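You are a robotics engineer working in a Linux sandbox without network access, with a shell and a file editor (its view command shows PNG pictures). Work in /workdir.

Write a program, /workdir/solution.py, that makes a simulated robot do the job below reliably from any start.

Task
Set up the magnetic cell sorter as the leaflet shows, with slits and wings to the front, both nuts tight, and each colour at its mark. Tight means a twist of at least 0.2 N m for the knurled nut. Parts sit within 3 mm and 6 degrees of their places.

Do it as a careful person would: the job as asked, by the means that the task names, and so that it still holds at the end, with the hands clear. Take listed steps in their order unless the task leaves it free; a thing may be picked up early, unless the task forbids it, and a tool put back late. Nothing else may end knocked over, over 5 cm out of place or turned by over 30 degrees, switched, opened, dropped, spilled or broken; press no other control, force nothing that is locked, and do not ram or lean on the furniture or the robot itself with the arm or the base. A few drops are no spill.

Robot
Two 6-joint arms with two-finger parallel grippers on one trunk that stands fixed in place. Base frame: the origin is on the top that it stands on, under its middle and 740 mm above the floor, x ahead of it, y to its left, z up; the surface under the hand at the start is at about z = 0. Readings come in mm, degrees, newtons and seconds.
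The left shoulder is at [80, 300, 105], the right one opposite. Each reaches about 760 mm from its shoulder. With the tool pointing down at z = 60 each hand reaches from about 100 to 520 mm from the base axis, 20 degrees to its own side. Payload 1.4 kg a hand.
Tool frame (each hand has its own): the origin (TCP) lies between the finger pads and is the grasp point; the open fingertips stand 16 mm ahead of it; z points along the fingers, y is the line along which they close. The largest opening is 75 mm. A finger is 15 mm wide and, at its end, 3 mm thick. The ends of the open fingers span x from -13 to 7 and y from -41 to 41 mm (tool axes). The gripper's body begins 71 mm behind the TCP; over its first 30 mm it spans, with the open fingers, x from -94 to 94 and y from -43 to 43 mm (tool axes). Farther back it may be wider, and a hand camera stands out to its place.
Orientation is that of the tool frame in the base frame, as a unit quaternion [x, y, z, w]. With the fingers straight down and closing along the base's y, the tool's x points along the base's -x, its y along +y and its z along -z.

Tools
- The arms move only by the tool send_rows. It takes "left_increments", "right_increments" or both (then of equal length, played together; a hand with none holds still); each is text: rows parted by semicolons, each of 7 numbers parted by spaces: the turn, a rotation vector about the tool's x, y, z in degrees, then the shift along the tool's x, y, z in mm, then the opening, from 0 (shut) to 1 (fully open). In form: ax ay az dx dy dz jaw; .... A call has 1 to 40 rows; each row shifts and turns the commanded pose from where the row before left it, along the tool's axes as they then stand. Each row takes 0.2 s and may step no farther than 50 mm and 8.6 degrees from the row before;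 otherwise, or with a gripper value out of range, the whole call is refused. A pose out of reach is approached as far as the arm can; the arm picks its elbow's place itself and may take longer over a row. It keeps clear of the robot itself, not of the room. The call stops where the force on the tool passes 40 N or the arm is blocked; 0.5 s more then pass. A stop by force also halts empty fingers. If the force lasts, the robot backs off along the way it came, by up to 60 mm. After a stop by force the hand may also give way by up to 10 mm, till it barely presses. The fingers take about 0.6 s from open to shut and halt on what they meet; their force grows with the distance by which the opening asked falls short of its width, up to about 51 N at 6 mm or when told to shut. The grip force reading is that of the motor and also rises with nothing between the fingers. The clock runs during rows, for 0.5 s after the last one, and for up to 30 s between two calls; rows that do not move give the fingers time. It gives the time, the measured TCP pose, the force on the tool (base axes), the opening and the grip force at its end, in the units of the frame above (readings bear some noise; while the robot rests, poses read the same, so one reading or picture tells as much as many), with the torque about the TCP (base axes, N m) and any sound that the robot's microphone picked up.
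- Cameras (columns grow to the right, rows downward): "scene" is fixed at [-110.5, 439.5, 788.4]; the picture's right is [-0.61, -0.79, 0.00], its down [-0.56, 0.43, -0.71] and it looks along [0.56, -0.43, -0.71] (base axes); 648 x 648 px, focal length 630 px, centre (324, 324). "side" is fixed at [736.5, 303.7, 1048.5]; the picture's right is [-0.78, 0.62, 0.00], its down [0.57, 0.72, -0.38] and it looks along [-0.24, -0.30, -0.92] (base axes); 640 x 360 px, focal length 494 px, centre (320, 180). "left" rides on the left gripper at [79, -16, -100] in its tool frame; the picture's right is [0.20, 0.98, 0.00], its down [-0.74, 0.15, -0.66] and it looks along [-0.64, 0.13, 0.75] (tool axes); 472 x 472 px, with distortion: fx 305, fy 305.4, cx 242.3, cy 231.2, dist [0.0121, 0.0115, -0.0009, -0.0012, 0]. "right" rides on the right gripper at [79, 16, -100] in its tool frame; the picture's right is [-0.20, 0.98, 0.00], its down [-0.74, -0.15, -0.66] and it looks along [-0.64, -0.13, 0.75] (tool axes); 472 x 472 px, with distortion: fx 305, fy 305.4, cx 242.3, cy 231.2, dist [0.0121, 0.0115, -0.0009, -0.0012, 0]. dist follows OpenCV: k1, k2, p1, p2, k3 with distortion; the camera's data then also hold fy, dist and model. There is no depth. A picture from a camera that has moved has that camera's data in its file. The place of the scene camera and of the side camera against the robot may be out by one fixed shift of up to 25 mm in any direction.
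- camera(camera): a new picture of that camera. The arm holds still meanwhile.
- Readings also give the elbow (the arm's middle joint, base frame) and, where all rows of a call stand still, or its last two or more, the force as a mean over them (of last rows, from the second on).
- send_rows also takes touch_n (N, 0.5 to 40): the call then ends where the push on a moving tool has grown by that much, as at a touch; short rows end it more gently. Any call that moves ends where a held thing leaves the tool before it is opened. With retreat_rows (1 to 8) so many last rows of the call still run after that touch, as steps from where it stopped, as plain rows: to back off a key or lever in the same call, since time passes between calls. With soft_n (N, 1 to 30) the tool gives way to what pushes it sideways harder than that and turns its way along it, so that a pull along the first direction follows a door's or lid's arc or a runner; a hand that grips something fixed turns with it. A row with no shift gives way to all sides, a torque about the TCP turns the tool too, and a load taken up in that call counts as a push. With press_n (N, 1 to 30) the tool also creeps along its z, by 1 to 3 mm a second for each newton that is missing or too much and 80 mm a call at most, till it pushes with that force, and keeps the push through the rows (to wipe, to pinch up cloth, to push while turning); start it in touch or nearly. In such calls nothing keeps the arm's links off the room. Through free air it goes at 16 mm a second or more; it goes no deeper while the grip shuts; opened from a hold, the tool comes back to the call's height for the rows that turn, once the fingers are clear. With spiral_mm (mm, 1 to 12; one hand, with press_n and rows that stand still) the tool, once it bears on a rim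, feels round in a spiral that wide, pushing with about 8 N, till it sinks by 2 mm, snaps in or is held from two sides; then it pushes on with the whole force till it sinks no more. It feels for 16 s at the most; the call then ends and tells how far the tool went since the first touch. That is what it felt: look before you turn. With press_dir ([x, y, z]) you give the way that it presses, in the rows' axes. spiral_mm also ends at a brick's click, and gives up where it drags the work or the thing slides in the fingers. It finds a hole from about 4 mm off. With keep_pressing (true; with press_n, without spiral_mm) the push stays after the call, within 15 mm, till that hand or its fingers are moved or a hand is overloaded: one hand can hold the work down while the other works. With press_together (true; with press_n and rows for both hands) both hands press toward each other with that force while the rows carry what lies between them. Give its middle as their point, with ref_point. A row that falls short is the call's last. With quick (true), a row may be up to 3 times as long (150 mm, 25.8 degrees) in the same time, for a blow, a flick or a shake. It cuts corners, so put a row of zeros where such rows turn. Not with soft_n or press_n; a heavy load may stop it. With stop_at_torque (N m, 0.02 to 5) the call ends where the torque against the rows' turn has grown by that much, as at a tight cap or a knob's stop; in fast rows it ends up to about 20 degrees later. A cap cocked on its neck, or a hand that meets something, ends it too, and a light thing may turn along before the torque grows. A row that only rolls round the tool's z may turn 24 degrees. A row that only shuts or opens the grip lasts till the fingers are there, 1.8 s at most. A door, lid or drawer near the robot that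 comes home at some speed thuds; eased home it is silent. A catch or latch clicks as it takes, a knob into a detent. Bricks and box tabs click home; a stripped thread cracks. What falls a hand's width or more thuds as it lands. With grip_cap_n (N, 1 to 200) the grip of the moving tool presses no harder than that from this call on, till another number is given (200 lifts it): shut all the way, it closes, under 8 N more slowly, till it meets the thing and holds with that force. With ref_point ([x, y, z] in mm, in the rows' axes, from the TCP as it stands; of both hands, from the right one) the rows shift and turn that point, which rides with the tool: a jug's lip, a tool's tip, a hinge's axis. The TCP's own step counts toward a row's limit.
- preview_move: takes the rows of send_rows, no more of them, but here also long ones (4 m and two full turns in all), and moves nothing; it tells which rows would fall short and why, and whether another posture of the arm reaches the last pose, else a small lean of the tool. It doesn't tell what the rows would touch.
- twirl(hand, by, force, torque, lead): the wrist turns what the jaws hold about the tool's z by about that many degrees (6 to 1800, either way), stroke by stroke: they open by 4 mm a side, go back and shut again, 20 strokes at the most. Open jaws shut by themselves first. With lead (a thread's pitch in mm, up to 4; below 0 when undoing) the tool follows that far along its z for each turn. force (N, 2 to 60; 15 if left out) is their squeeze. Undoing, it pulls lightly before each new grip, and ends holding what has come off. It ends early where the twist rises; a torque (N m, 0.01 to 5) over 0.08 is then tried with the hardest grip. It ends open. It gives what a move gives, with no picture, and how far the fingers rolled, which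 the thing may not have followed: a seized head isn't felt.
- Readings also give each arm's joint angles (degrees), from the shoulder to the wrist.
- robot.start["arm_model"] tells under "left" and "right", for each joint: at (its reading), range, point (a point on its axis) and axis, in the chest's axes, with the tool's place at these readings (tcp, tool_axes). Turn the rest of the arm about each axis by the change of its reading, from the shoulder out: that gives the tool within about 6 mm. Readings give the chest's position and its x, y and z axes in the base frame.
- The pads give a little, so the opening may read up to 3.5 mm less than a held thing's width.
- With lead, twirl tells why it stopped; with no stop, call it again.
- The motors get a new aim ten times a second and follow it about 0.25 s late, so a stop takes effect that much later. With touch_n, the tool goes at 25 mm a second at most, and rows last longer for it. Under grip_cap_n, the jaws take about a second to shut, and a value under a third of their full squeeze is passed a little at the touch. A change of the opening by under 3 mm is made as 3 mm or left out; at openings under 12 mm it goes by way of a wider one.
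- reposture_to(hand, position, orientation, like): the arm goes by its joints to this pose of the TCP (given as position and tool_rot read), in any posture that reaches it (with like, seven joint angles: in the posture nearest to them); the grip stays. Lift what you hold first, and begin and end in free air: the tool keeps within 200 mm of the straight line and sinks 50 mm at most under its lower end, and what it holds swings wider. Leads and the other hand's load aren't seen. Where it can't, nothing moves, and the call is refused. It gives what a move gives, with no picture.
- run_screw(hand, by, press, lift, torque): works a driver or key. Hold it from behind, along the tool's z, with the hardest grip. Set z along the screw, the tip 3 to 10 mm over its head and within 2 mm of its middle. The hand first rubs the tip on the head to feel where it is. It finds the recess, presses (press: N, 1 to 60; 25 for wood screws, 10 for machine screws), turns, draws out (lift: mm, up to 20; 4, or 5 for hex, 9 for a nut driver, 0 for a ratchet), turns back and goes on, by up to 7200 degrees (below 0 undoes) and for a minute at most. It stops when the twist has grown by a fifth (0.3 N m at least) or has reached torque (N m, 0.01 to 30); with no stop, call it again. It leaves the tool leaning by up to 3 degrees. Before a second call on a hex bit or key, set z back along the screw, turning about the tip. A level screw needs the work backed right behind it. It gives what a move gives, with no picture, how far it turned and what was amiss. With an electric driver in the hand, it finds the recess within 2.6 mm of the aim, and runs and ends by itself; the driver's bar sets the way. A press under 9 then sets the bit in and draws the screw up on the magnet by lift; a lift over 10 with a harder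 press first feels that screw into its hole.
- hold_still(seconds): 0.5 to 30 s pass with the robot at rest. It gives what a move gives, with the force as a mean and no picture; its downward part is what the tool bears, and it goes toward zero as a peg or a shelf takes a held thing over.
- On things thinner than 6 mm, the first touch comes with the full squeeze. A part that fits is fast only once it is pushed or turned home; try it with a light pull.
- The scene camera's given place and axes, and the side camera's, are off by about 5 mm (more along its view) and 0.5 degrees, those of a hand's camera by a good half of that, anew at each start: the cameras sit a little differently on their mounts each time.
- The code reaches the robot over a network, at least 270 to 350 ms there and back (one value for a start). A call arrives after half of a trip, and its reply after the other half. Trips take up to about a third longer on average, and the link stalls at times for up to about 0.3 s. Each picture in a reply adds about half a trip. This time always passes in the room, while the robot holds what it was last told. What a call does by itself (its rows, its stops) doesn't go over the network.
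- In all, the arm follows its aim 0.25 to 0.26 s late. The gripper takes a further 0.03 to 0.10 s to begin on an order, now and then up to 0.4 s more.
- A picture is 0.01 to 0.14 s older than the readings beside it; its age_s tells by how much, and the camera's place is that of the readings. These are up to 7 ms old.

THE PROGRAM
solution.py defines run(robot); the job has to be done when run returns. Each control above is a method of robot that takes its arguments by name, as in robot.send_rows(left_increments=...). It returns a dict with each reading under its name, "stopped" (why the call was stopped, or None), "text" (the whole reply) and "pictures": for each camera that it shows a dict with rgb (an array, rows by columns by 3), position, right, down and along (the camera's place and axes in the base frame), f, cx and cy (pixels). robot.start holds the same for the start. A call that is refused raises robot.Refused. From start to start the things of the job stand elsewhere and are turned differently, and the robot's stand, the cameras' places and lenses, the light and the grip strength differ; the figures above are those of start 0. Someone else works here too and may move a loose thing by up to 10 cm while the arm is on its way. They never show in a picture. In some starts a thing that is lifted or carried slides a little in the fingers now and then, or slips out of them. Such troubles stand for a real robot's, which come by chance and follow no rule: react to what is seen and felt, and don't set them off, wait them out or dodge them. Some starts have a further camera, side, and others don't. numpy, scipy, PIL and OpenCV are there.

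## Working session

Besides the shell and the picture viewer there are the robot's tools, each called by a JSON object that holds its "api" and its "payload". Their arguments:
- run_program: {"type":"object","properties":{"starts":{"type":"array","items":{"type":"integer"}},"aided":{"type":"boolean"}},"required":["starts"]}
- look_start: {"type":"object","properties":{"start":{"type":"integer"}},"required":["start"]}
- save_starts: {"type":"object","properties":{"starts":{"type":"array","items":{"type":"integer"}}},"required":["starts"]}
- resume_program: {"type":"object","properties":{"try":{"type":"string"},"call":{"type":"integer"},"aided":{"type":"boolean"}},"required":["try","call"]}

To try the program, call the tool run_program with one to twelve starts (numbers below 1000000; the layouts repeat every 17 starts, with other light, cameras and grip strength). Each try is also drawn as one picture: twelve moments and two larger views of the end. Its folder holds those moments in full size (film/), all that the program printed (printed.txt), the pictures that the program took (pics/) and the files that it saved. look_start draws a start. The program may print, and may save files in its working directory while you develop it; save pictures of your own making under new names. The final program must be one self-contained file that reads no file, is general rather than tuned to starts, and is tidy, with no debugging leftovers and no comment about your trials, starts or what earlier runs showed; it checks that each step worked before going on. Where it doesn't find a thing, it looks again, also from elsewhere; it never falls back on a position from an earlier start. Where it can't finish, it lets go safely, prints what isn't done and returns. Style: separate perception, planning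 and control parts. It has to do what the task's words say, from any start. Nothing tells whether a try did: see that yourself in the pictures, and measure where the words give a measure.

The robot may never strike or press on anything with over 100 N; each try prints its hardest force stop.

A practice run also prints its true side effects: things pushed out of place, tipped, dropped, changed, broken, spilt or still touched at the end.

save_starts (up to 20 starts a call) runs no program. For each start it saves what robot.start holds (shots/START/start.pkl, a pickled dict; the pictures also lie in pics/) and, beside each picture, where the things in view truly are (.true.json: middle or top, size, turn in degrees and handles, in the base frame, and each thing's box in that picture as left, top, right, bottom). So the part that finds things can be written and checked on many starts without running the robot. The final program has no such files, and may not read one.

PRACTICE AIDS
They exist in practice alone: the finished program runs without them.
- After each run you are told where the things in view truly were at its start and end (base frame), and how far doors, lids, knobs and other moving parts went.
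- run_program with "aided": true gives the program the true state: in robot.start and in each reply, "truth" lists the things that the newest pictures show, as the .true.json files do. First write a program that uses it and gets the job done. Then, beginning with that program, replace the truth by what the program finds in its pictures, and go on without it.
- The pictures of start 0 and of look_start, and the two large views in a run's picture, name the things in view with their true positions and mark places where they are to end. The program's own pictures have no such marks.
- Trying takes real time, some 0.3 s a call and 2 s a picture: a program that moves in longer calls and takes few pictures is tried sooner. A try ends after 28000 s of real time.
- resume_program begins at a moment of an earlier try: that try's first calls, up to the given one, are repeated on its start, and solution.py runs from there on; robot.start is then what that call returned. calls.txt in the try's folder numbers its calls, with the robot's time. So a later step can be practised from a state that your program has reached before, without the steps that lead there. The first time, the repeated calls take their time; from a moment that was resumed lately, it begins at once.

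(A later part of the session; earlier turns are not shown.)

```bash
cd /workdir && cat src/p_job.py src/i_rake.py src/k_vantage.py
```

```text
# ------------------------------------------------------------------ the job

SUPPORTS = {"tube": "rack", "column": "bar", "strainer": "column"}


class Job:
    """Takes the leaflet's steps in their order; each action is chosen afresh from what is known of the table."""

    MOST_STEPS, MOST_TROUBLES, MOST_ASIDES = 160, 8, 4

    def __init__(self, robot):
        self.world = World(robot.start)
        self.drive = Driver(robot, self.world)
        self.mover = Mover(self.drive)
        self.scout = Scout(self.mover)
        self.handler = Handler(self.scout)
        self.tightener = Tightener(self.handler)
        self.filled, self.tight, self.refused, self.asides = {}, set(), set(), Counter()
        self.fitness, self.arranged_for, self.checked = None, None, False

    # -- what is done, and what is next

    def open_slots(self):
        """The (kind, index) of the seats that are not done; of one kind, those farthest from the arms come first."""
        def distance(slot):
            place = planar(apply(self.world.stand.pose(), seat_on_stand(*slot)[:3, 3]))
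            return min(abs(place - arm.root()) for arm in self.world.arms.values())

        slots = [(kind, i) for kind in ORDER for i in range(SEATS[kind])]
        slots = [s for s in slots if not self.occupant(s) or (s[0] == "nut" and self.occupant(s) not in self.tight)]
        return sorted(slots, key=lambda s: (ORDER.index(s[0]), -distance(s) if self.world.stand.known else 0))

    def occupant(self, slot):
        thing = self.filled.get(slot)
        return thing if thing is not None and thing.seated else None

    def seat(self, slot):
        """The support of a slot, and the seat's pose on it."""
        kind, index = slot
        if kind not in SUPPORTS:
            return self.world.stand, seat_on_stand(*slot)
        below = SUPPORTS[kind], index if kind == "strainer" else 0
        return self.filled[below], inv(seat_on_stand(*below)) @ seat_on_stand(*slot)

    def suits(self, thing, slot):
        return thing.kind == slot[0] and not thing.seated and thing.colour in (None, self.world.stand.shape.order[slot[1]])

    def loose(self):
        return [t for t in self.world.known() if t.kind in ORDER and t.parent is None]

    def note_seated(self, thing, slot):
        self.filled = {s: t for s, t in self.filled.items() if t is not thing}
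        self.filled[slot], thing.seated, thing.misses = thing, True, 0
        self.tight.discard(thing)

    # -- making room

    def rake(self, thing):
        pull = Raker(self.world, thing).best()
        if pull:
            print(f"Drawing the {thing.name} nearer.")
            self.handler.rake(thing, pull)
            self.find(thing)
        return pull is not None

    def set_aside(self, part, reserved, stand_at):
        """Move a loose part out of the reserved places, to where it can be taken when its turn comes."""
        world = self.world
        self.asides[part] += 1
        if self.asides[part] > self.MOST_ASIDES:
            return False
        gone = [t for t in self.loose() if ORDER.index(t.kind) < ORDER.index(part.kind)]
        later = Room(world, [part, world.stand, *gone], built(world, stand_at, part.kind))
        index = world.stand.shape.order.index(part.colour) if part.colour else 0
        planner = Planner(world, part, reserved=reserved, later=later)
        move = planner.first_takes and planner.detour(stand_at @ seat_on_stand(part.kind, index))
        if not move:
            return not planner.first_takes and self.rake(part)
        print(f"Setting the {part.name} aside.")
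        self.handler.pick(move.hand, part, move.grip)
        self.handler.lay(move.hand, part, move.goal)
        return True

    def arrange(self):
        """One action toward having all parts within reach and the stand where all its seats are; False if none is needed."""
        world = self.world
        for part in self.loose():
            if not Planner(world, part, [world.stand, *self.loose()]).first_takes and self.rake(part):
                return True
        self.fitness = self.fitness or Fitness(world)
        shift = StandPlanner(world, self.fitness).best()
        reserved = [(world.stand.shape, T) for tow in shift.tows for T in tow.track]
        if any(self.set_aside(part, reserved, shift.goal) for part in shift.in_the_way):
            return True
        if not shift.tows or not Room(world, [world.stand]).lets_pass(world.stand.shape, shift.tows[0].track):
            return False
        print("Moving the stand.")
        self.handler.tow(shift.tows[0])
        self.find(world.stand)
        return True

    def unblock(self, thing, goal):
        """Move what keeps a part from being taken to its seat, or draw the part nearer."""
        world = self.world
        if thing.parent is None and not Planner(world, thing).first_takes and self.rake(thing):
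            return True
        ends = np.array([thing.middle(), goal[:3, 3]])
        near = sorted((t for t in self.loose() if t is not thing), key=lambda t: t.shape.distance(apply(inv(t.pose()), ends)).min())
        for count in range(1, min(len(near), 4) + 1):
            planner = Planner(world, thing, near[:count])
            if planner.best(goal) or (thing.parent is None and not planner.first_takes and Raker(world, thing, planner.now).best()):
                zone = Shape()
                zone.drum(0, 0, 0, 1.0, 110.0)
                reserved = [(zone, pose(p=point * (1, 1, 0))) for point in (*ends, near[count - 1].middle())]
                return any(self.set_aside(part, reserved, world.stand.pose()) for part in near[count - 1::-1])
        return False

    # -- fitting parts

    def fetch(self, slot):
        """Take a part for a slot; where one grip does not do, lay it down to be taken again."""
        support, seat = self.seat(slot)
        goal, parts = support.pose() @ seat, [t for t in self.world.known() if self.suits(t, slot)]
        moves = [(Planner(self.world, part).best(goal), part) for part in parts]
        move, part = min(((m, p) for m, p in moves if m), key=lambda r: r[0].cost, default=(None, None))
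        if move is None:
            if not any(self.unblock(part, goal) for part in parts):
                raise Trouble(f"no {slot[0]} can be brought to its seat")
            return
        print(f"Taking the {part.name}." if move.final else f"Laying the {part.name} down for another grip.")
        self.handler.pick(move.hand, part, move.grip)
        if not move.final:
            self.handler.put_down(move.hand, part, move.support, move.goal)

    def deliver(self, hand, thing, slot):
        """Put the held part into its seat or, where that cannot be done from this grip, back."""
        support, seat = self.seat(slot)
        cost, turn = rate(self.world.arms[hand], thing.kind, support.pose() @ seat, Grips(inv(thing.local)[None], np.zeros(1)),
                          rise_for(thing.kind), Room(self.world), grace=3.0)
        if not self.suits(thing, slot) or not np.isfinite(cost[0]) or thing in self.refused:
            self.refused.discard(thing)
            print(f"Putting the {thing.name} back.")
            return self.stow(hand)
        if thing.kind == "nut":
            view = self.tightener.start(hand, thing, seat)
        else:
            view = self.handler.insert(hand, thing, support, seat, symmetries(thing.kind)[turn[0]], HANDLING[thing.kind].depth)
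        if view is None:
            self.refused.add(thing)
            raise Trouble(f"the {thing.name} does not go into its seat")
        self.note_seated(thing, slot)
        if not self.scout.confirm(thing, view):
            raise Missed(thing)

    def check(self):
        """Look the sorter over from several sides; what does not show in its seat is marked to be looked for."""
        views = list(self.scout.round_about(apply(self.world.stand.pose(), (0.0, 0.0, 110.0)), 240.0, 3, 100.0))
        for thing in self.filled.values():
            verdicts = [view.verdict.get(thing) for view in views]
            thing.misses = 3 if verdicts.count(False) > verdicts.count(True) else 0
        self.checked = True

    # -- when things go wrong

    def find(self, thing, near=None, guesses=()):
        if not self.scout.locate(thing, near, guesses):
            thing.misses = -3
            print(f"The {thing.name} does not show.")

    def let_go_of(self, hand, thing):
        """A part has slipped out: it may have fallen back to where it came from, or into its seat."""
        near, slots = thing.middle() * (1, 1, 0) + 15.0 * UP, [s for s in self.open_slots()[:1] if self.suits(thing, s)]
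        seats = [self.seat(slot) for slot in slots]
        thing.parent = thing.local = None
        self.handler.unload(hand)
        self.free(hand)
        self.find(thing, near, [thing.origin, *seats])
        if seats and thing.parent is seats[0][0]:
            self.note_seated(thing, slots[0])

    def free(self, hand):
        """Take a hand back into free air, with its fingers open unless they hold a part."""
        arm = self.world.arms[hand]
        if self.world.held_by(hand):
            up = [T for T in (shifted(arm.pose(), z * UP) for z in (50.0, 25.0)) if arm.kin.room(self.drive.joints(hand, T)) > 1.0]
            self.drive.line(hand, up[:1] or [arm.pose()])
            return
        self.handler.unload(hand)
        if self.drive.opening[hand] == 0.0:
            self.drive.jaws(hand, arm.width + 14.0)
        self.mover.withdraw(hand)

    def recover(self, trouble):
        print(f"Trouble: {trouble}.")
        for hand in HANDS:
            if self.mover.emptied(hand):
                self.let_go_of(hand, self.world.held_by(hand))
                return
        hand = self.mover.busy
        if hand:
            self.mover.wait(other_than(hand), self.world.arms[hand].true_joints()[None])
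            self.free(hand)
        suspect = trouble.thing if isinstance(trouble, Missed) else self.handler.touched
        if suspect is not None and not suspect.held:
            self.find(suspect)

    # -- the whole

    def step(self):
        """Do the next thing that the job needs; False when nothing is left."""
        world = self.world
        for thing in world.things:
            if (thing.misses >= 2 + thing.seated and not thing.held) or (not thing.known and thing.misses >= 0):
                self.find(thing)
        slots = self.open_slots()
        if not slots:
            done = self.checked
            if not done:
                self.check()
            return not done
        if not world.stand.known:
            raise Trouble("the stand does not show")
        self.checked, slot = False, slots[0]
        holding = [hand for hand in HANDS if world.held_by(hand)]
        if holding:
            self.deliver(holding[0], world.held_by(holding[0]), slot)
        elif self.occupant(slot):
            print("Tightening the nut.")
            self.tightener.tighten(self.occupant(slot), seat_on_stand(*slot))
            self.tight.add(self.occupant(slot))
        elif not any(t.seated for t in world.things) and not self.is_arranged():
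            self.arranged_for = None if self.arrange() else world.stand.pose()
        else:
            self.fetch(slot)
        return True

    def is_arranged(self):
        return self.arranged_for is not None and np.abs(untwist(inv(self.arranged_for) @ self.world.stand.pose())).max() < 8.0

    def work(self):
        troubles, trouble, left = 0, None, None
        for _ in range(self.MOST_STEPS):
            try:
                if trouble is not None:
                    self.recover(trouble)
                trouble = None
                if not self.step():
                    return
            except (Trouble, self.drive.robot.Refused) as error:
                trouble, count = error, len(self.open_slots())
                troubles, left = troubles + 1 if count == left else 1, count
                if troubles > self.MOST_TROUBLES:
                    print(f"Giving up: {error}.")
                    return

    def stow(self, hand):
        thing = self.world.held_by(hand)
        if thing is not None:
            self.handler.put_down(hand, thing, *thing.origin)

    def finish(self):
        """Put down what is held, take both hands clear, and tell what is not done."""
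        for hand, action in product(HANDS, (self.stow, self.mover.rest)):
            try:
                action(hand)
            except (Trouble, self.drive.robot.Refused) as error:
                print(f"Trouble: {error}.")
        left = [f"{kind} {index + 1}" for kind, index in self.open_slots()]
        print("Not done: " + ", ".join(left) + "." if left else "The sorter is set up.")


def run(robot):
    job = Job(robot)
    job.scout.survey()
    job.work()
    job.finish()


# --------------------------------------- planning: sliding things on the table

def towed(place, turn, point, step, gyration):
    """Where a thing slides to when a point of it, about which it can swivel, is moved by a short step."""
    lever = point * turn
    after = turn * np.exp(1j * np.imag(np.conj(lever) * step) / (gyration ** 2 + np.abs(point) ** 2))
    return place + lever + step - point * after, after


class Pull(NamedTuple):
    """A pull along the table: the tool's poses, and the poses of the part that they bring along."""
    cost: float
    hand: str
    gripped: bool
    tools: np.ndarray
    track: np.ndarray


class Raker:
    """Plans to draw a part nearer that lies too far off to be lifted: by its end, or with a fingertip on its top."""

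    TIP = np.array([(x, y, 15.3) for x in (5.8, -7.5) for y in (-3.0, 3.0)])
    STANCES = np.array(list(product(np.arange(-45, 46, 7.5), (36, 42, 47, 52, 56, 59, 62, 64, 66, 68, 70),
                                    np.arange(-105, 106, 15))), float)
    STEP, STEPS, HOVER = 20.0, 10, 22.0

    def __init__(self, world, thing, room=None):
        self.world, self.thing, self.room = world, thing, room or Room(world, [thing])
        self.T = thing.pose()
        self.skin = apply(self.T, thing.shape.skin(10.0))
        self.top, self.middle = self.skin[:, 2].max(), planar(apply(self.T, thing.shape.ball()[0]))

    def gap(self, hand, tools, width):
        """The free room round the arm at poses of the tool; negative where they are out of reach."""
        arm = self.world.arms[hand]
        q, room = arm.kin.inverse(inv(arm.foot) @ tools)
        gap = np.full(room.shape, -1.0)
        if (room > 1.0).any():
            gap[room > 1.0] = self.room.clearance(hand, q[room > 1.0], width, floor=7.0, alone=True)
        return gap

    def touches(self, hand, spot):
        """(cost, tool pose, point of contact) for the shut fingers laid over a long part's far edge, or on a small one's middle."""
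        arm = self.world.arms[hand]
        outward = np.exp(1j * np.angle(spot - arm.root()))
        swerve, tilt, roll = self.STANCES[::1 if self.thing.small else 7].T
        R = tool_rot(np.angle(outward, deg=True) + swerve, tilt) @ axis_rot(2, roll)
        corners = carry(pose(R), self.TIP)
        weight = np.exp(corners[..., 2:].min(1, keepdims=True) - corners[..., 2:])
        tip = (weight * corners).sum(1) / weight.sum(1)
        along = np.arange(0.0, 250.0, 2.0)
        edge = along[self.thing.shape.distance(apply(inv(self.T), spatial(spot + along * outward, 0.7 * self.top))) < 1.0].max(initial=0)
        edge = -1.0 if self.thing.small else edge
        along = np.arange(edge + 5.0, -3.0, -3.0)[:12]
        tools = pose(R[:, None], spatial(spot + along * outward, self.top) - tip[:, None])
        reach = arm.kin.inverse(inv(arm.foot) @ tools)[1] > 1.5
        fit, farthest = np.flatnonzero(reach.any(1)), reach.argmax(1)
        tools, along = tools[fit, farthest[fit]], along[farthest[fit]]
        gap = np.minimum(self.gap(hand, tools, 0.0), self.gap(hand, shifted(tools, (0, 0, self.HOVER)), 0.0))
        cost = (0.25 * np.minimum(edge + 5.0 - along, 16.0) + 0.04 * tilt[fit] + (swerve[fit] / 30.0) ** 2
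                + np.abs(np.sin(np.radians(2 * roll[fit]))))
        return [(cost[k] + 25.0 / gap[k], tools[k], spot + min(along[k], edge) * outward) for k in np.flatnonzero(gap > 4.0)]

    def grips(self, hand):
        """(cost, tool pose, None) for grips on a long part."""
        reach = self.thing.shape.corners[:, 0].max() - 12.0
        grips = grips_for(self.thing, self.T, reach * np.array([-1, -0.8, 0.8, 1]))
        cost, turn = rate(self.world.arms[hand], self.thing.kind, self.T, grips, 5.0, self.room, True)
        tools = self.T @ symmetries(self.thing.kind)[turn] @ grips.poses
        return [(0.3 * cost[k], tools[k], None) for k in np.flatnonzero(np.isfinite(cost))]

    def worth(self, poses):
        """How hard it is to grip the part at each of these poses."""
        grips, middle = grips_for(self.thing, self.T), planar(carry(poses, self.thing.shape.ball()[0][None])[:, 0])
        return np.min([np.minimum((rate(arm, self.thing.kind, poses, grips, Planner.LIFT)[0] + grips.cost).min(-1), 14.0)
                       + 0.06 * np.maximum(np.abs(middle - arm.root()) - 590.0, 0) for arm in self.world.arms.values()], 0)

    def pull(self, hand, cost, tool, contact, swerve):
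        way = self.STEP * np.exp(1j * (np.angle(self.world.arms[hand].root() - planar(tool[:3, 3])) + np.radians(swerve)))
        tools = pose(tool[:3, :3], tool[:3, 3] + spatial(way * np.arange(self.STEPS)))
        states, shape = [(self.middle, 1.0 + 0j)], self.thing.shape
        point = 0.0 if contact is None or self.thing.small else contact - self.middle
        for _ in tools[1:]:
            states.append(towed(*states[-1], point, way, 0.6 * shape.ball()[1]))
        moves = lying_at(*np.array(states).T) @ pose(p=-spatial(self.middle))
        swept = self.room.gaps(carry(moves, self.skin * (1, 1, 0)))
        gap = np.minimum.accumulate(self.gap(hand, tools, 0.0 if contact is not None else HANDLING[self.thing.kind].width + SPARE))
        count = int(np.cumprod((gap > 3.0) & (swept >= min(swept[0], 8.0))).sum())
        if count < 3:
            return None
        costs = self.worth(moves[2:count] @ self.T) + 0.15 * np.arange(2, count) + 15.0 / gap[2:count]
        count = costs.argmin() + 3
        return Pull(cost + costs.min() + (swerve / 25.0) ** 2, hand, contact is None, tools[:count], moves[:count] @ self.T)

    def holds(self):
        """(hand, cost, tool pose, point of contact) for the best few ways to get hold of the part."""
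        half = 0.0 if self.thing.small else self.thing.shape.corners[:, 0].max() - 14.0
        spots = self.middle + planar(self.T[:3, 0]) * np.unique(half * np.linspace(-1, 1, 5))
        found = []
        for hand in HANDS:
            for some in [self.touches(hand, spot) for spot in spots] + ([] if self.thing.small else [self.grips(hand)]):
                found += [(hand, *hold) for hold in sorted(some, key=lambda hold: hold[0])[:(12 if self.thing.small else 4):3]]
        return found

    def frees(self, pull):
        """Whether the part can be taken after a pull, or has at least come in from afar."""
        T, arms = pull.track[-1], self.world.arms.values()
        return (min(abs(self.middle - arm.root()) for arm in arms) > 600.0
                or any(np.isfinite(rate(arm, self.thing.kind, T, grips_for(self.thing, T), Planner.LIFT, self.room, True)[0]).any()
                       for arm in arms))

    def best(self):
        """The best pull, or None."""
        pulls = [self.pull(*hold, swerve) for hold in self.holds() for swerve in (0.0, -22.0, 22.0)]
        return next(filter(self.frees, sorted(filter(None, pulls), key=lambda pull: pull.cost)), None)


# ------------------------------------------- planning: where to look and to wait

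RESTS = np.array([(swing, *bend, 90.0, 0.0) for swing in range(-90, 46, 15)
                  for bend in ((-15, 80, 85), (-8, 42, 85), (-20, 60, 85))])
SWEEP = np.array([(-70, -5, 77, 83, 51, 87), (-40, -5, 77, 83, 51, 87), (0, -20, 90, 85, 55, 87), (20, 20, 50, 85, 51, 87),
                  (45, -5, 77, 83, 51, 87), (30, -15, 80, 85, 90, 0), (45, -5, 77, 83, 129, -87),
                  (80, -15, 90, 85, 129, -87)], float)
OUTLOOKS = np.array(list(product(range(-75, 76, 15), range(-30, 61, 10), range(-90, 91, 30))), float)


def apart(world, hand, postures, others):
    """For each posture of the other arm, its least distance from this arm in any of some postures."""
    arm, other = world.arms[hand], world.arms[other_than(hand)]
    mine = apply(arm.foot, arm.kin.spheres(postures)[0])
    theirs = apply(other.foot, other.kin.spheres(others)[0])[..., 4:, :]
    return Room.between(theirs, other.kin.RADII[4:], mine.reshape(-1, 3), np.tile(arm.kin.RADII, len(mine)))


def waiting_postures(world, room, hand, theirs, cargo=None):
    """Where an arm can wait while the other one takes some postures, best first."""
    arm = world.arms[hand]
    gap, distance = room.clearance(hand, RESTS, arm.width, cargo, alone=True), apart(world, other_than(hand), theirs, RESTS)
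    cost = (np.abs(RESTS[:, 0] + 15.0) / 60.0 + np.abs(RESTS - arm.q).max(1) / 150.0 + np.abs(RESTS[:, 1] + 15.0) / 30.0
            + 0.3 * (Room.FAR - gap) + 0.05 * np.maximum(140.0 - distance, 0.0))
    return RESTS[np.argsort(cost)[:4]]


def vantage(world, room, hand, point, distance, used=(), beside=15.0):
    """(cost, posture, direction) from which a hand's camera sees a point, unlike the directions used; or None.

    What stands within `beside` of the point is taken to be the thing that is looked at.
    """
    arm = world.arms[hand]
    swerve, tilt, roll = OUTLOOKS.T
    R = np.tile(tool_rot(np.angle(planar(point) - arm.root(), deg=True) + swerve, tilt) @ axis_rot(2, roll), (3, 1, 1))
    far = distance * np.repeat([1.0, 1.3, 1.7], len(tilt))
    ray = R @ unit((-0.3, 0.0, 0.95))
    q, slack = arm.kin.inverse(inv(arm.foot) @ pose(R, point - far[:, None] * ray - R @ arm.mount[:3, 3]))
    sight = point - np.linspace(beside, distance, 40)[:, None] * ray[:, None]
    hidden = (room.height[room.cell(sight)] > sight[..., 2]).any(1)
    alike = np.max([ray @ direction for direction in used] or [np.zeros(len(ray))], 0)
    cost = (2.0 * far / distance + Router.length(arm.q, q) / 700.0 + 5.0 * hidden + 12.0 * np.maximum(alike - 0.75, 0.0)
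            + 3.0 * np.maximum(ray[:, 2] + 0.6, 0.0) + np.where(slack > 5.0, 0.0, np.inf))
    order = np.argsort(cost)[:min(np.isfinite(cost).sum(), 150)]
    if len(order):
        free = order[room.clearance(hand, q[order], 75.0, alone=world.held_by(other_than(hand)) is None) > 19.0]
        if len(free):
            return cost[free[0]], q[free[0]], ray[free[0]]
    return None


def best_stroke(world, nut):
    """(hand, grip, first heading, last heading) of the longest stroke on a nut that sits on its post."""
    room, place = Room(world, [world.bar, nut]), apply(world.stand.pose(), (*nut.local[:2, 3], NUT_START))
    grips, found = grips_for(nut, np.eye(4)), []
    for hand, arm in world.arms.items():
        for grip, cost in zip(*grips):
            first, last = longest_stroke(arm, place, grip, room)
            found.append((min(first - last, 140.0) - 20.0 * cost, (hand, grip, first, last)))
    return max(found, key=lambda option: option[0])[1]
```

```bash
cd /workdir && cat src/g_room.py src/h_grips.py
```

```text
# ------------------------------------------------------- planning: free room

@lru_cache(maxsize=None)
def hand_points(hand, width):
    """Points on the fingers, the rail and the camera's cube (tool frame), each with a radius that fills the gaps."""
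    solids, fingers, rail = gripper_shape(width).solids, Shape(), Shape()
    for k in (0, 2):
        fingers.hull(solids[k][0])
    for k in (1, 3, 4):
        rail.hull(solids[k][0])
    side = 1.0 if hand == "right" else -1.0
    axes = unit([(-0.2 * side, 0.98, 0), (-0.74, -0.15 * side, -0.66), (-0.64, -0.13 * side, 0.75)])
    cube = np.mgrid[-1:2, -1:2, -1:2].reshape(3, -1).T @ (11.5 * axes) + (86, 17.5 * side, -108)
    rod = np.linspace((-10, 2 * side, -133), (76, 16 * side, -110), 7)[:, None] + [(0, -6, 5), (0, 6, 5)]
    fine, coarse = fingers.skin(7.0), np.vstack([rail.skin(14.0), cube, rod.reshape(-1, 3)])
    return np.vstack([fine, coarse]), np.repeat([0.0, 5.0], [len(fine), len(coarse)])


class Room:
    """A map of how high things stand on the table, which tells how near a posture of an arm comes to them."""

    CELL, CORNER, CELLS = 2.0, np.array([-200.0, -800.0]), (620, 720)
    LEVELS = np.array([2.0, 4.0, 8.0, 14.0, 22.0, 34.0, 46.0, 58.0, 70.0])
    FAR, APART = 22.0, np.repeat([6.0, 20.0], [2, 20])

    def __init__(self, world, without=(), reserved=()):
        self.world = world
        self.height = np.full(self.CELLS, -100.0, np.float32)
        standing = [(t.shape, t.pose()) for t in world.known() if t not in without and not t.held]
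        for shape, T in [(trunk_shape(), np.eye(4)), *standing, *reserved]:
            self.paint(shape, T)
        self.fence = ConvexHull(world.ground[:, :2]).equations
        maps, grown = [self.height], 0.0
        for level in self.LEVELS:
            n = int(round((level - grown) / self.CELL))
            y, x = np.ogrid[-n:n + 1, -n:n + 1]
            maps.append(cv2.dilate(maps[-1], (x * x + y * y <= n * n + 0.6 * n).astype(np.uint8)))
            grown = level
        self.maps = np.stack(maps, -1)

    def cell(self, P):
        at = ((P[..., :2] - self.CORNER) / self.CELL + 0.5).astype(int)
        return at[..., 0].clip(0, self.CELLS[0] - 1), at[..., 1].clip(0, self.CELLS[1] - 1)

    def paint(self, shape, T):
        for corners, planes in shape.solids:
            P, normals = apply(T, corners), planes[:, :3] @ T[:3, :3].T
            (i0, j0), (i1, j1) = self.cell(P.min(0)), self.cell(P.max(0))
            xy = np.stack(np.mgrid[i0:i1 + 1, j0:j1 + 1], -1) * self.CELL + self.CORNER
            rest = 0.5 - (xy @ normals[:, :2].T + planes[:, 3] - normals @ T[:3, 3])
            up = normals[:, 2] >= 0
            z = rest / np.where(up, normals[:, 2] + 1e-6, normals[:, 2] - 1e-6)
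            top, bottom = z[..., up].min(-1), np.where(up, P[:, 2].min(), z).max(-1)
            part = self.height[i0:i1 + 1, j0:j1 + 1]
            np.maximum(part, np.where(top >= bottom, top, -100.0), out=part)

    def gaps(self, P, radii=0.0, levels=slice(0, 7)):
        """The least gap between each list of spheres and the things."""
        above = P[..., 2:] - self.maps[self.cell(P)][..., levels]
        return (np.minimum(above, np.append(0.0, self.LEVELS)[levels]).max(-1) - radii).min(-1)

    def lets_pass(self, shape, track):
        """Whether a shape that slides along a track comes no nearer to the things than it starts, or than 4 mm."""
        gaps = self.gaps(carry(track, shape.skin(10.0) * (1, 1, 0)))
        return bool((gaps >= min(gaps[0], 4.0)).all())

    def clearance(self, hand, q, width, cargo=None, floor=0.0, alone=False):
        """The least gap, FAR at most, between the arm in each posture and anything else.

        `cargo` are points of a held thing in the tool frame; `floor` is added to gaps to the bare table;
        with `alone` the other arm is taken to make way.
        """
        arm, other = self.world.arms[hand], self.world.arms[other_than(hand)]
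        radii = arm.kin.RADII
        balls, T = arm.kin.spheres(q)
        balls, (points, girth) = apply(arm.foot, balls), hand_points(hand, int(width))
        if cargo is not None:
            points, girth = np.vstack([points, cargo]), np.append(girth, np.full(len(cargo), 2.0))
        points = carry(arm.foot @ T, points)
        limb = balls[..., arm.kin.LIMB, :]
        gap = np.minimum(self.gaps(points, girth), self.gaps(limb, radii[arm.kin.LIMB], slice(5, None)))
        gap = np.minimum(gap, np.minimum(points[..., 2].min(-1) + floor, (limb[..., 2] - radii[arm.kin.LIMB]).min(-1)))
        beyond = (balls[..., :2] @ self.fence[:, :2].T + self.fence[:, 2]).max(-1) + radii
        gap = np.minimum(gap, self.FAR - beyond.max(-1))
        theirs = apply(other.foot, other.kin.spheres(other.true_joints())[0])[:2 if alone else None]
        wide = (radii + self.APART)[:len(theirs)]
        gap = np.minimum(gap, self.between(balls, radii, theirs, wide))
        own, front = balls[..., arm.kin.STATIC, :], arm.kin.WRIST_ON
        gap = np.minimum(gap, self.between(balls[..., front, :], radii[front], own, radii[arm.kin.STATIC]))
        if cargo is not None:
            some = points[..., -len(cargo)::len(cargo) // 25 + 1, :]
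            gap = np.minimum(gap, self.between(some, np.zeros(1), theirs, wide))
            gap = np.minimum(gap, self.between(some, np.zeros(1), own, radii[arm.kin.STATIC]))
        return np.minimum(gap, self.FAR)

    @staticmethod
    def between(A, a, B, b):
        apart = np.linalg.norm(A[..., :, None, :] - B[..., None, :, :], axis=-1)
        return (apart - a[:, None] - b).min((-1, -2))


class Router:
    """Finds a way for an arm through free room, as corners of a path in joint angles."""

    LEVER = np.array([7.0, 7.0, 6.0, 4.0, 3.5, 2.5])
    BACKWARD = np.array([(0, -8, 0, 0, 0, 0), (0, -16, 4, 0, 0, 0), (0, -16, 22, 0, 0, 0), (0, -30, 25, 0, 0, 0),
                         (0, -10, 10, -15, 0, 0), (0, -28, 0, 0, 0, 0), (0, -50, 50, 10, 0, 0), (0, 5, -25, 10, 0, 0),
                         (0, 0, -15, 0, 0, 0)], float)
    UPWARD = np.array([(0, 30), (0, 70), (0, 120), (-15, 70), (-20, 140), (-35, 190)], float)

    def __init__(self, room, hand, width, cargo=None):
        self.room, self.hand, self.width, self.cargo = room, hand, width, cargo
        self.arm, self.rng = room.world.arms[hand], np.random.default_rng(0)

    def gap(self, q):
        return self.room.clearance(self.hand, q, self.width, self.cargo)

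    @classmethod
    def length(cls, a, b):
        return np.linalg.norm((np.asarray(b) - a) * cls.LEVER, axis=-1)

    def free(self, a, b):
        """Whether a straight piece keeps the wanted gap, less near the two ends of the whole way."""
        for step in (45.0, 9.0):
            q = np.linspace(a, b, int(self.length(a, b) / step) + 2)
            least = np.min([gap - 3.0 + 0.12 * self.length(end, q) for end, gap in self.ends], 0)
            if (self.gap(q) < np.minimum(least, self.wanted)).any():
                return False
        return True

    def raised(self, q):
        """Postures with the hand higher or drawn back from where it is at q."""
        T = self.arm.kin.forward(q)
        up = pose(T[:3, :3] @ axis_rot(1, self.UPWARD[:, 0]), T[:3, 3] + self.UPWARD[:, 1:] * UP)
        return [*(q + self.BACKWARD), *self.arm.kin.inverse(up)[0]]

    def find(self, start, goal):
        """The corners after the start, or None."""
        self.ends = [(q, self.gap(q)) for q in (start, goal)]
        for self.wanted in (18.0, 11.0, 5.0, 3.0):
            way = self.search(start, goal)
            if way is not None:
                return way
        return None

    def search(self, start, goal):
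        if self.free(start, goal):
            return [goal]
        nodes = [start, goal] + self.raised(start) + self.raised(goal) + self.raised((start + goal) / 2)
        blocked = {(0, 1)}
        for _ in range(3):
            nodes = np.array(nodes)
            usable = (self.arm.kin.room(nodes) > 3) & (self.gap(nodes) > 3)
            cost = self.length(nodes[:, None], nodes[None]) + 60.0
            cost[2:][~usable[2:]] = cost[:, 2:][:, ~usable[2:]] = np.inf
            checked = set()
            for _ in range(150):
                for i, j in blocked:
                    cost[i, j] = cost[j, i] = np.inf
                before = dijkstra(np.where(np.isfinite(cost), cost, 0), indices=1, return_predecessors=True)[1]
                if before[0] < 0:
                    break
                way = [0]
                while way[-1] != 1:
                    way.append(before[way[-1]])
                for edge in zip(way, way[1:]):
                    if edge not in checked and not self.free(*nodes[list(edge)]):
                        blocked.add(edge)
                        break
                    checked.add(edge)
                else:
                    return list(nodes[way[1:]])
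            share = self.rng.uniform(-0.1, 1.1, (25, 1))
            more = start + share * (goal - start) + self.rng.normal((0, -15, 0, 0, 0, 0), (18, 18, 22, 22, 20, 30), (25, 6))
            nodes = list(nodes) + list(more)
        return None


# ------------------------------------------------------------ planning: grips

class Handling(NamedTuple):
    """How a kind of part is held and fitted."""
    width: float        # between the fingers
    force: float        # squeeze, N
    mass: float         # kg
    heights: tuple      # of the grip points on its upright axis
    depth: float        # how far it goes down once it has met its seat's mouth
    across: float       # how well it must be aimed, in mm and degrees
    turn: float


HANDLING = {
    "rack": Handling(38.0, 200.0, 0.05, (24.0, 31.0), FRAME_TOP - BASE_TOP, 0.8, 0.7),
    "bar": Handling(36.0, 200.0, 0.28, (16.0,), POST_TOP - POST_SHOULDER, 0.6, 0.45),
    "nut": Handling(26.0, 200.0, 0.05, (10.0,), POST_TOP - NUT_START, 0.6, 1.0),
    "tube": Handling(12.0, 20.0, 0.0, (58.0,), RACK_TOP - TUBE_SEAT, 0.6, 1.0),
    "column": Handling(16.0, 20.0, 0.0, (68.0,), COLUMN_NECK, 0.8, 1.2),
    "strainer": Handling(22.0, 14.0, 0.0, (19.0,), STRAINER_NECK, 0.7, 1.2),
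}
SPARE = 15.0        # how much wider than a part the fingers open to take it
FINGER_END = np.array([(5.8, 0, 15.3), (-7.5, 0, 15.3)])
HAND_ENDS = np.array([(86, 0, -108, 26), (-87, 0, -62, 8), (-45, 0, -62, 8)], float)
TILTS = np.array([-42, -36, -28, -20, -10, 0, 8, 15, 20, 25, 30, 35, 40, 44, 47.0])


def seat_on_stand(kind, index=0):
    """Where a part belongs, in the stand's frame."""
    x, top = slot_x(index), POST_SHOULDER + BAR_TOP
    return pose(p={"rack": (0, SEAT_Y, BASE_TOP), "tube": (x, SEAT_Y, BASE_TOP + TUBE_SEAT),
                   "bar": (0, POST_Y - BAR_HOLE_Y, POST_SHOULDER), "nut": ((2 * index - 1) * POST_X, POST_Y, NUT_START),
                   "column": (x, SEAT_Y, top - COLUMN_NECK),
                   "strainer": (x, SEAT_Y, top - COLUMN_NECK + COLUMN_TOP - STRAINER_NECK)}[kind])


def rise_for(kind):
    """How high over its seat a part is brought before it goes straight down."""
    return HANDLING[kind].depth + 12.0


def lift_for(thing):
    """How far a part must go straight up to be free."""
    holder = thing.parent
    if holder is None:
        return 30.0
    mouth = apply(holder.pose(), holder.shape.corners)[:, 2].max()
    return float(np.clip(mouth - thing.pose()[2, 3] + 10.0, 30.0, HANDLING[thing.kind].depth + 25.0))


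def symmetries(kind):
    """Turns of a part about its upright axis that leave it as it is."""
    return pose(axis_rot(2, np.arange(0, 360, {"rack": 180, "bar": 360, "column": 360}.get(kind, 15))))


def backed(T, distance):
    """Tool poses drawn back from a grip, upward and along the fingers."""
    return shifted(T, distance * unit(UP - T[..., :3, 2]))


class Grips(NamedTuple):
    """Ways to hold a part: tool poses in its frame, each with a cost."""
    poses: np.ndarray
    cost: np.ndarray

    def cheapest(self, extra, count):
        cost = self.cost + extra
        keep = np.argsort(cost)[:min(count, np.isfinite(cost).sum())]
        return Grips(self.poses[keep], cost[keep]), keep


def grips_for(thing, T, along=(0, -20, 20, -40, 40, -53, 53, -66, 66), tilts=TILTS):
    """The grips with level jaws for a part that rests at a pose; long parts are held at these distances `along`."""
    handling = HANDLING[thing.kind]
    axis = T[:3, 2] if thing.small else T[:3, 0]
    points = [(x, 0, h) for x in ((0,) if thing.small else along) for h in handling.heights]
    if abs(axis[2]) > 0.7:
        headings = yaw_of(T) + (np.arange(0, 360, 15) if thing.kind == "column" else np.zeros(1))
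    else:
        headings = np.degrees(np.arctan2(axis[1], axis[0])) + np.array([0.0, 180.0])
    point, heading, tilt = (a.ravel() for a in np.meshgrid(np.arange(len(points)), headings, tilts))
    local, R = np.array(points, float)[point], tool_rot(heading, tilt)
    tools = pose(R, apply(T, local) - 5.0 * R[:, :, 2])
    lowest = carry(tools, FINGER_END)[..., 2].min(1)
    tools = shifted(tools, -R[:, :, 2] * (np.maximum(T[2, 3] * (axis[2] > 0.7) + 2.5 - lowest, 0) / -R[:, 2, 2])[:, None])
    cost = ((tilt - 15.0) / 40.0) ** 2 + (local[:, 0] / 25.0) ** 2 * (2 * handling.mass + 0.05)
    tools = inv(T) @ tools
    clear = (thing.shape.distance(carry(tools, HAND_ENDS[:, :3])) > HAND_ENDS[:, 3]).all(1)
    return Grips(tools[clear], (cost + 0.05 * np.abs(local[:, 2] - handling.heights[0]))[clear])


def rate(arm, kind, T, grips, rise, room=None, taking=False, turning=True, grace=0.0):
    """For each grip, the least cost over a part's symmetries at poses T, and which symmetry gives it."""
    handling = HANDLING[kind]
    turned = symmetries(kind)[:None if turning else 1] @ grips.poses[:, None]
    upward = np.einsum("...i,gsij->...gsj", T[..., 2, :3], turned[..., :3, 1:3])
    level = np.nonzero((np.abs(upward[..., 0]) < 0.2) & (upward[..., 1] < 0.0))
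    tools = T[level[:-2]] @ turned[level[-2:]]
    between = [] if room is None else [backed(tools, Planner.HOVER) if taking else shifted(tools, (0, 0, rise / 2))]
    q, slack = arm.kin.inverse(inv(arm.foot) @ np.stack([tools, *between, shifted(tools, (0, 0, rise))]))
    slack = slack.min(0) - 20.0 * np.abs(tools[:, 2, 1]) - 14.0 * handling.mass + grace
    fit = slack > 3.5
    cost = np.where(fit, 4.0 / np.maximum(slack - 2.0, 1e-3) + ((q[0, :, 4] - 90) / 60) ** 2 + (q[0, :, 5] / 130) ** 2, np.inf)
    if room is not None and fit.any():
        opening = handling.width + (SPARE if taking else 9.0)
        gap = room.clearance(arm.hand, q[:, fit], opening, floor=6.0, alone=True).min(0) + grace
        cost[fit] += np.where(gap > 1.9, 8.0 / np.maximum(gap, 1.0), np.inf)
    costs = np.full(upward.shape[:-1], np.inf)
    costs[level] = cost
    return costs.min(-1), costs.argmin(-1)


class Move(NamedTuple):
    """One pick and put: the hand, the tool's pose in the part's frame, and where the part goes, on which support."""
    cost: float
    hand: str
    grip: np.ndarray
    goal: np.ndarray
    final: bool
    support: Thing = None


class Planner:
    """Chooses hand and grip to take a part to its seat, by way of the table if one grip does not do.

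    `reserved` are (shape, pose) pairs where nothing may be laid down; `later` is the room when the seat is due.
    """

    HOVER, LIFT, DETOUR = 55.0, 30.0, 1.0

    def __init__(self, world, thing, without=(), reserved=(), later=None):
        self.world, self.thing, self.kind = world, thing, thing.kind
        self.now = Room(world, [thing, *without])
        self.table = Room(world, [thing, *without], reserved) if reserved else self.now
        self.later, self.turns = later or self.table, symmetries(thing.kind)

    def takes(self, T, lift, room):
        """For each hand the grips that can take the part from T, and the symmetries that go with them."""
        grips, found = grips_for(self.thing, T), {}
        for hand, arm in self.world.arms.items():
            cost, turn = rate(arm, self.kind, T, grips, lift, room, True)
            some, keep = grips.cheapest(cost, len(cost))
            if len(keep):
                found[hand] = some, self.turns[turn[keep]]
        return found

    @cached_property
    def first_takes(self):
        return self.takes(self.thing.pose(), lift_for(self.thing), self.now)

    def direct(self, takes, goal, final):
        moves = []
        for hand, (grips, turns) in takes.items():
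            rise, room = (rise_for(self.kind), self.later) if final else (self.LIFT, self.table)
            put, turn = rate(self.world.arms[hand], self.kind, goal, grips, rise, room)
            cost = grips.cost + (2.0 if final else 1.0) * put
            k = cost.argmin()
            moves.append(Move(cost[k], hand, turns[k] @ grips.poses[k], goal @ self.turns[turn[k]] @ inv(turns[k]), final))
        return min((m for m in moves if np.isfinite(m.cost)), key=lambda m: m.cost, default=None)

    def postures(self):
        """How the part can rest on the table, each with the turns that make a difference."""
        found, T = [], self.thing.pose()
        if self.kind not in ("tube", "column"):
            found.append((np.eye(4), np.arange(0, {"bar": 360, "rack": 180}.get(self.kind, 1), 20)))
        if self.thing.small and T[2, 2] < 0.7:
            lying = T if T[2, 2] > -0.7 else pose(axis_rot(1, 90.0), self.thing.shape.drums[0][4] * UP)
            found.append((shifted(lying, -apply(lying, self.thing.shape.ball()[0]) * (1, 1, 0)), np.arange(0, 360, 30)))
        return found

    def free_places(self, posture, yaws):
        """Poses of the part on the bare table, well clear of everything else, each with a cost for crowding."""
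        spots = np.mgrid[80:620:30, -620:620:30, 0:1].reshape(3, -1).T
        reach = np.min([np.abs(planar(spots) - arm.root()) for arm in self.world.arms.values()], 0)
        spots = spots[(self.world.inland(spots) > 0) & (reach < 600.0)]
        places = (pose(axis_rot(2, yaws)[:, None], spots) @ posture).reshape(-1, 4, 4)
        points = carry(places, self.thing.shape.skin(20.0)) * (1, 1, 0)
        free = np.flatnonzero((self.world.inland(points).min(1) > 0) & (self.table.gaps(points) > 13.0))
        free = np.random.default_rng(0).permutation(free)[:450]
        return places[free], 40.0 / self.table.gaps(points[free], levels=slice(None))

    def detour(self, goal):
        """The first move of the cheapest way to the seat over places on the table; its cost is for the whole way.

        The room round a place is only checked once a way leads over it.
        """
        postures = self.postures()
        if not postures:
            return None
        places, crowded = (np.concatenate(some) for some in zip(*(self.free_places(*p) for p in postures)))
        grips = Grips(*(np.concatenate(some) for some in zip(*(grips_for(self.thing, T) for T, _ in postures))))

        def costs(T, rise, room=None, taking=False):
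            return np.concatenate([rate(arm, self.kind, T, grips, rise, room, taking)[0] + grips.cost / 2
                                   for arm in self.world.arms.values()], -1)

        end = 2.0 * costs(goal, rise_for(self.kind), self.later)
        if not len(places) or not np.isfinite(end).any():
            return None
        first = np.min([(rate(self.world.arms[hand], self.kind, places, Grips(some.poses[:60], None), self.LIFT)[0]
                         + some.cost[:60]).min(-1) for hand, (some, _) in self.first_takes.items()], 0)
        take = np.concatenate([costs(some, self.LIFT) for some in np.array_split(places, len(places) // 100 + 1)]) + 1.5
        put, checked, moves = take.copy(), set(), {}
        for _ in range(45):
            to_go, onward = end, np.full(len(end), -1)
            for _ in range(3):
                value = (take + to_go).min(1) + crowded + self.DETOUR
                via = put + value[:, None]
                onward = np.where(via.min(0) < to_go, via.argmin(0), onward)
                to_go = np.minimum(to_go, via.min(0))
            way = [(first + 1.5 * ~np.isin(np.arange(len(places)), list(moves)) + value).argmin()]
            if not np.isfinite(first[way[0]] + value[way[0]]):
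                return None
            while len(way) < 4 and onward[(take[way[-1]] + to_go).argmin()] >= 0:
                way.append(onward[(take[way[-1]] + to_go).argmin()])
            if way[0] not in moves:
                moves[way[0]] = self.direct(self.first_takes, places[way[0]], False)
                first[way[0]] = moves[way[0]].cost if moves[way[0]] else np.inf
            elif checked.issuperset(way):
                return moves[way[0]]._replace(cost=first[way[0]] + value[way[0]])
            for k in set(way) - checked if moves[way[0]] else ():
                take[k], put[k] = costs(places[k], self.LIFT, self.later, True), costs(places[k], self.LIFT, self.table)
                checked.add(k)
        return None

    def by_holder(self, goal):
        """A move to a free slot of the part's holder from which it can go to its seat; its cost is for both."""
        holder, moves = self.world.column_holder if self.kind == "column" else self.world.tube_holder, []
        taken = [t.local[0, 3] for t in self.world.known() if t.parent is holder]
        for slot in [holder_slot(self.kind, i) for i in range(4 if holder.known else 0)]:
            if all(abs(x - slot[0, 3]) > 10.0 for x in taken):
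                first = self.direct(self.first_takes, holder.pose() @ slot, True)
                second = first and self.direct(self.takes(first.goal, rise_for(self.kind), self.now), goal, True)
                if second:
                    moves.append(Move(first.cost / 2 + second.cost + self.DETOUR, first.hand, first.grip, slot, False, holder))
        return min(moves, key=lambda m: m.cost, default=None)

    def best(self, goal):
        """The next move toward the seat, or None."""
        move = self.direct(self.first_takes, goal, True)
        if self.first_takes and (move is None or move.cost > 13.0):
            first = (self.kind in HOLDER_FLOOR and self.by_holder(goal)) or self.detour(goal)
            if first is not None and (move is None or first.cost < move.cost):
                return first
        return move
```

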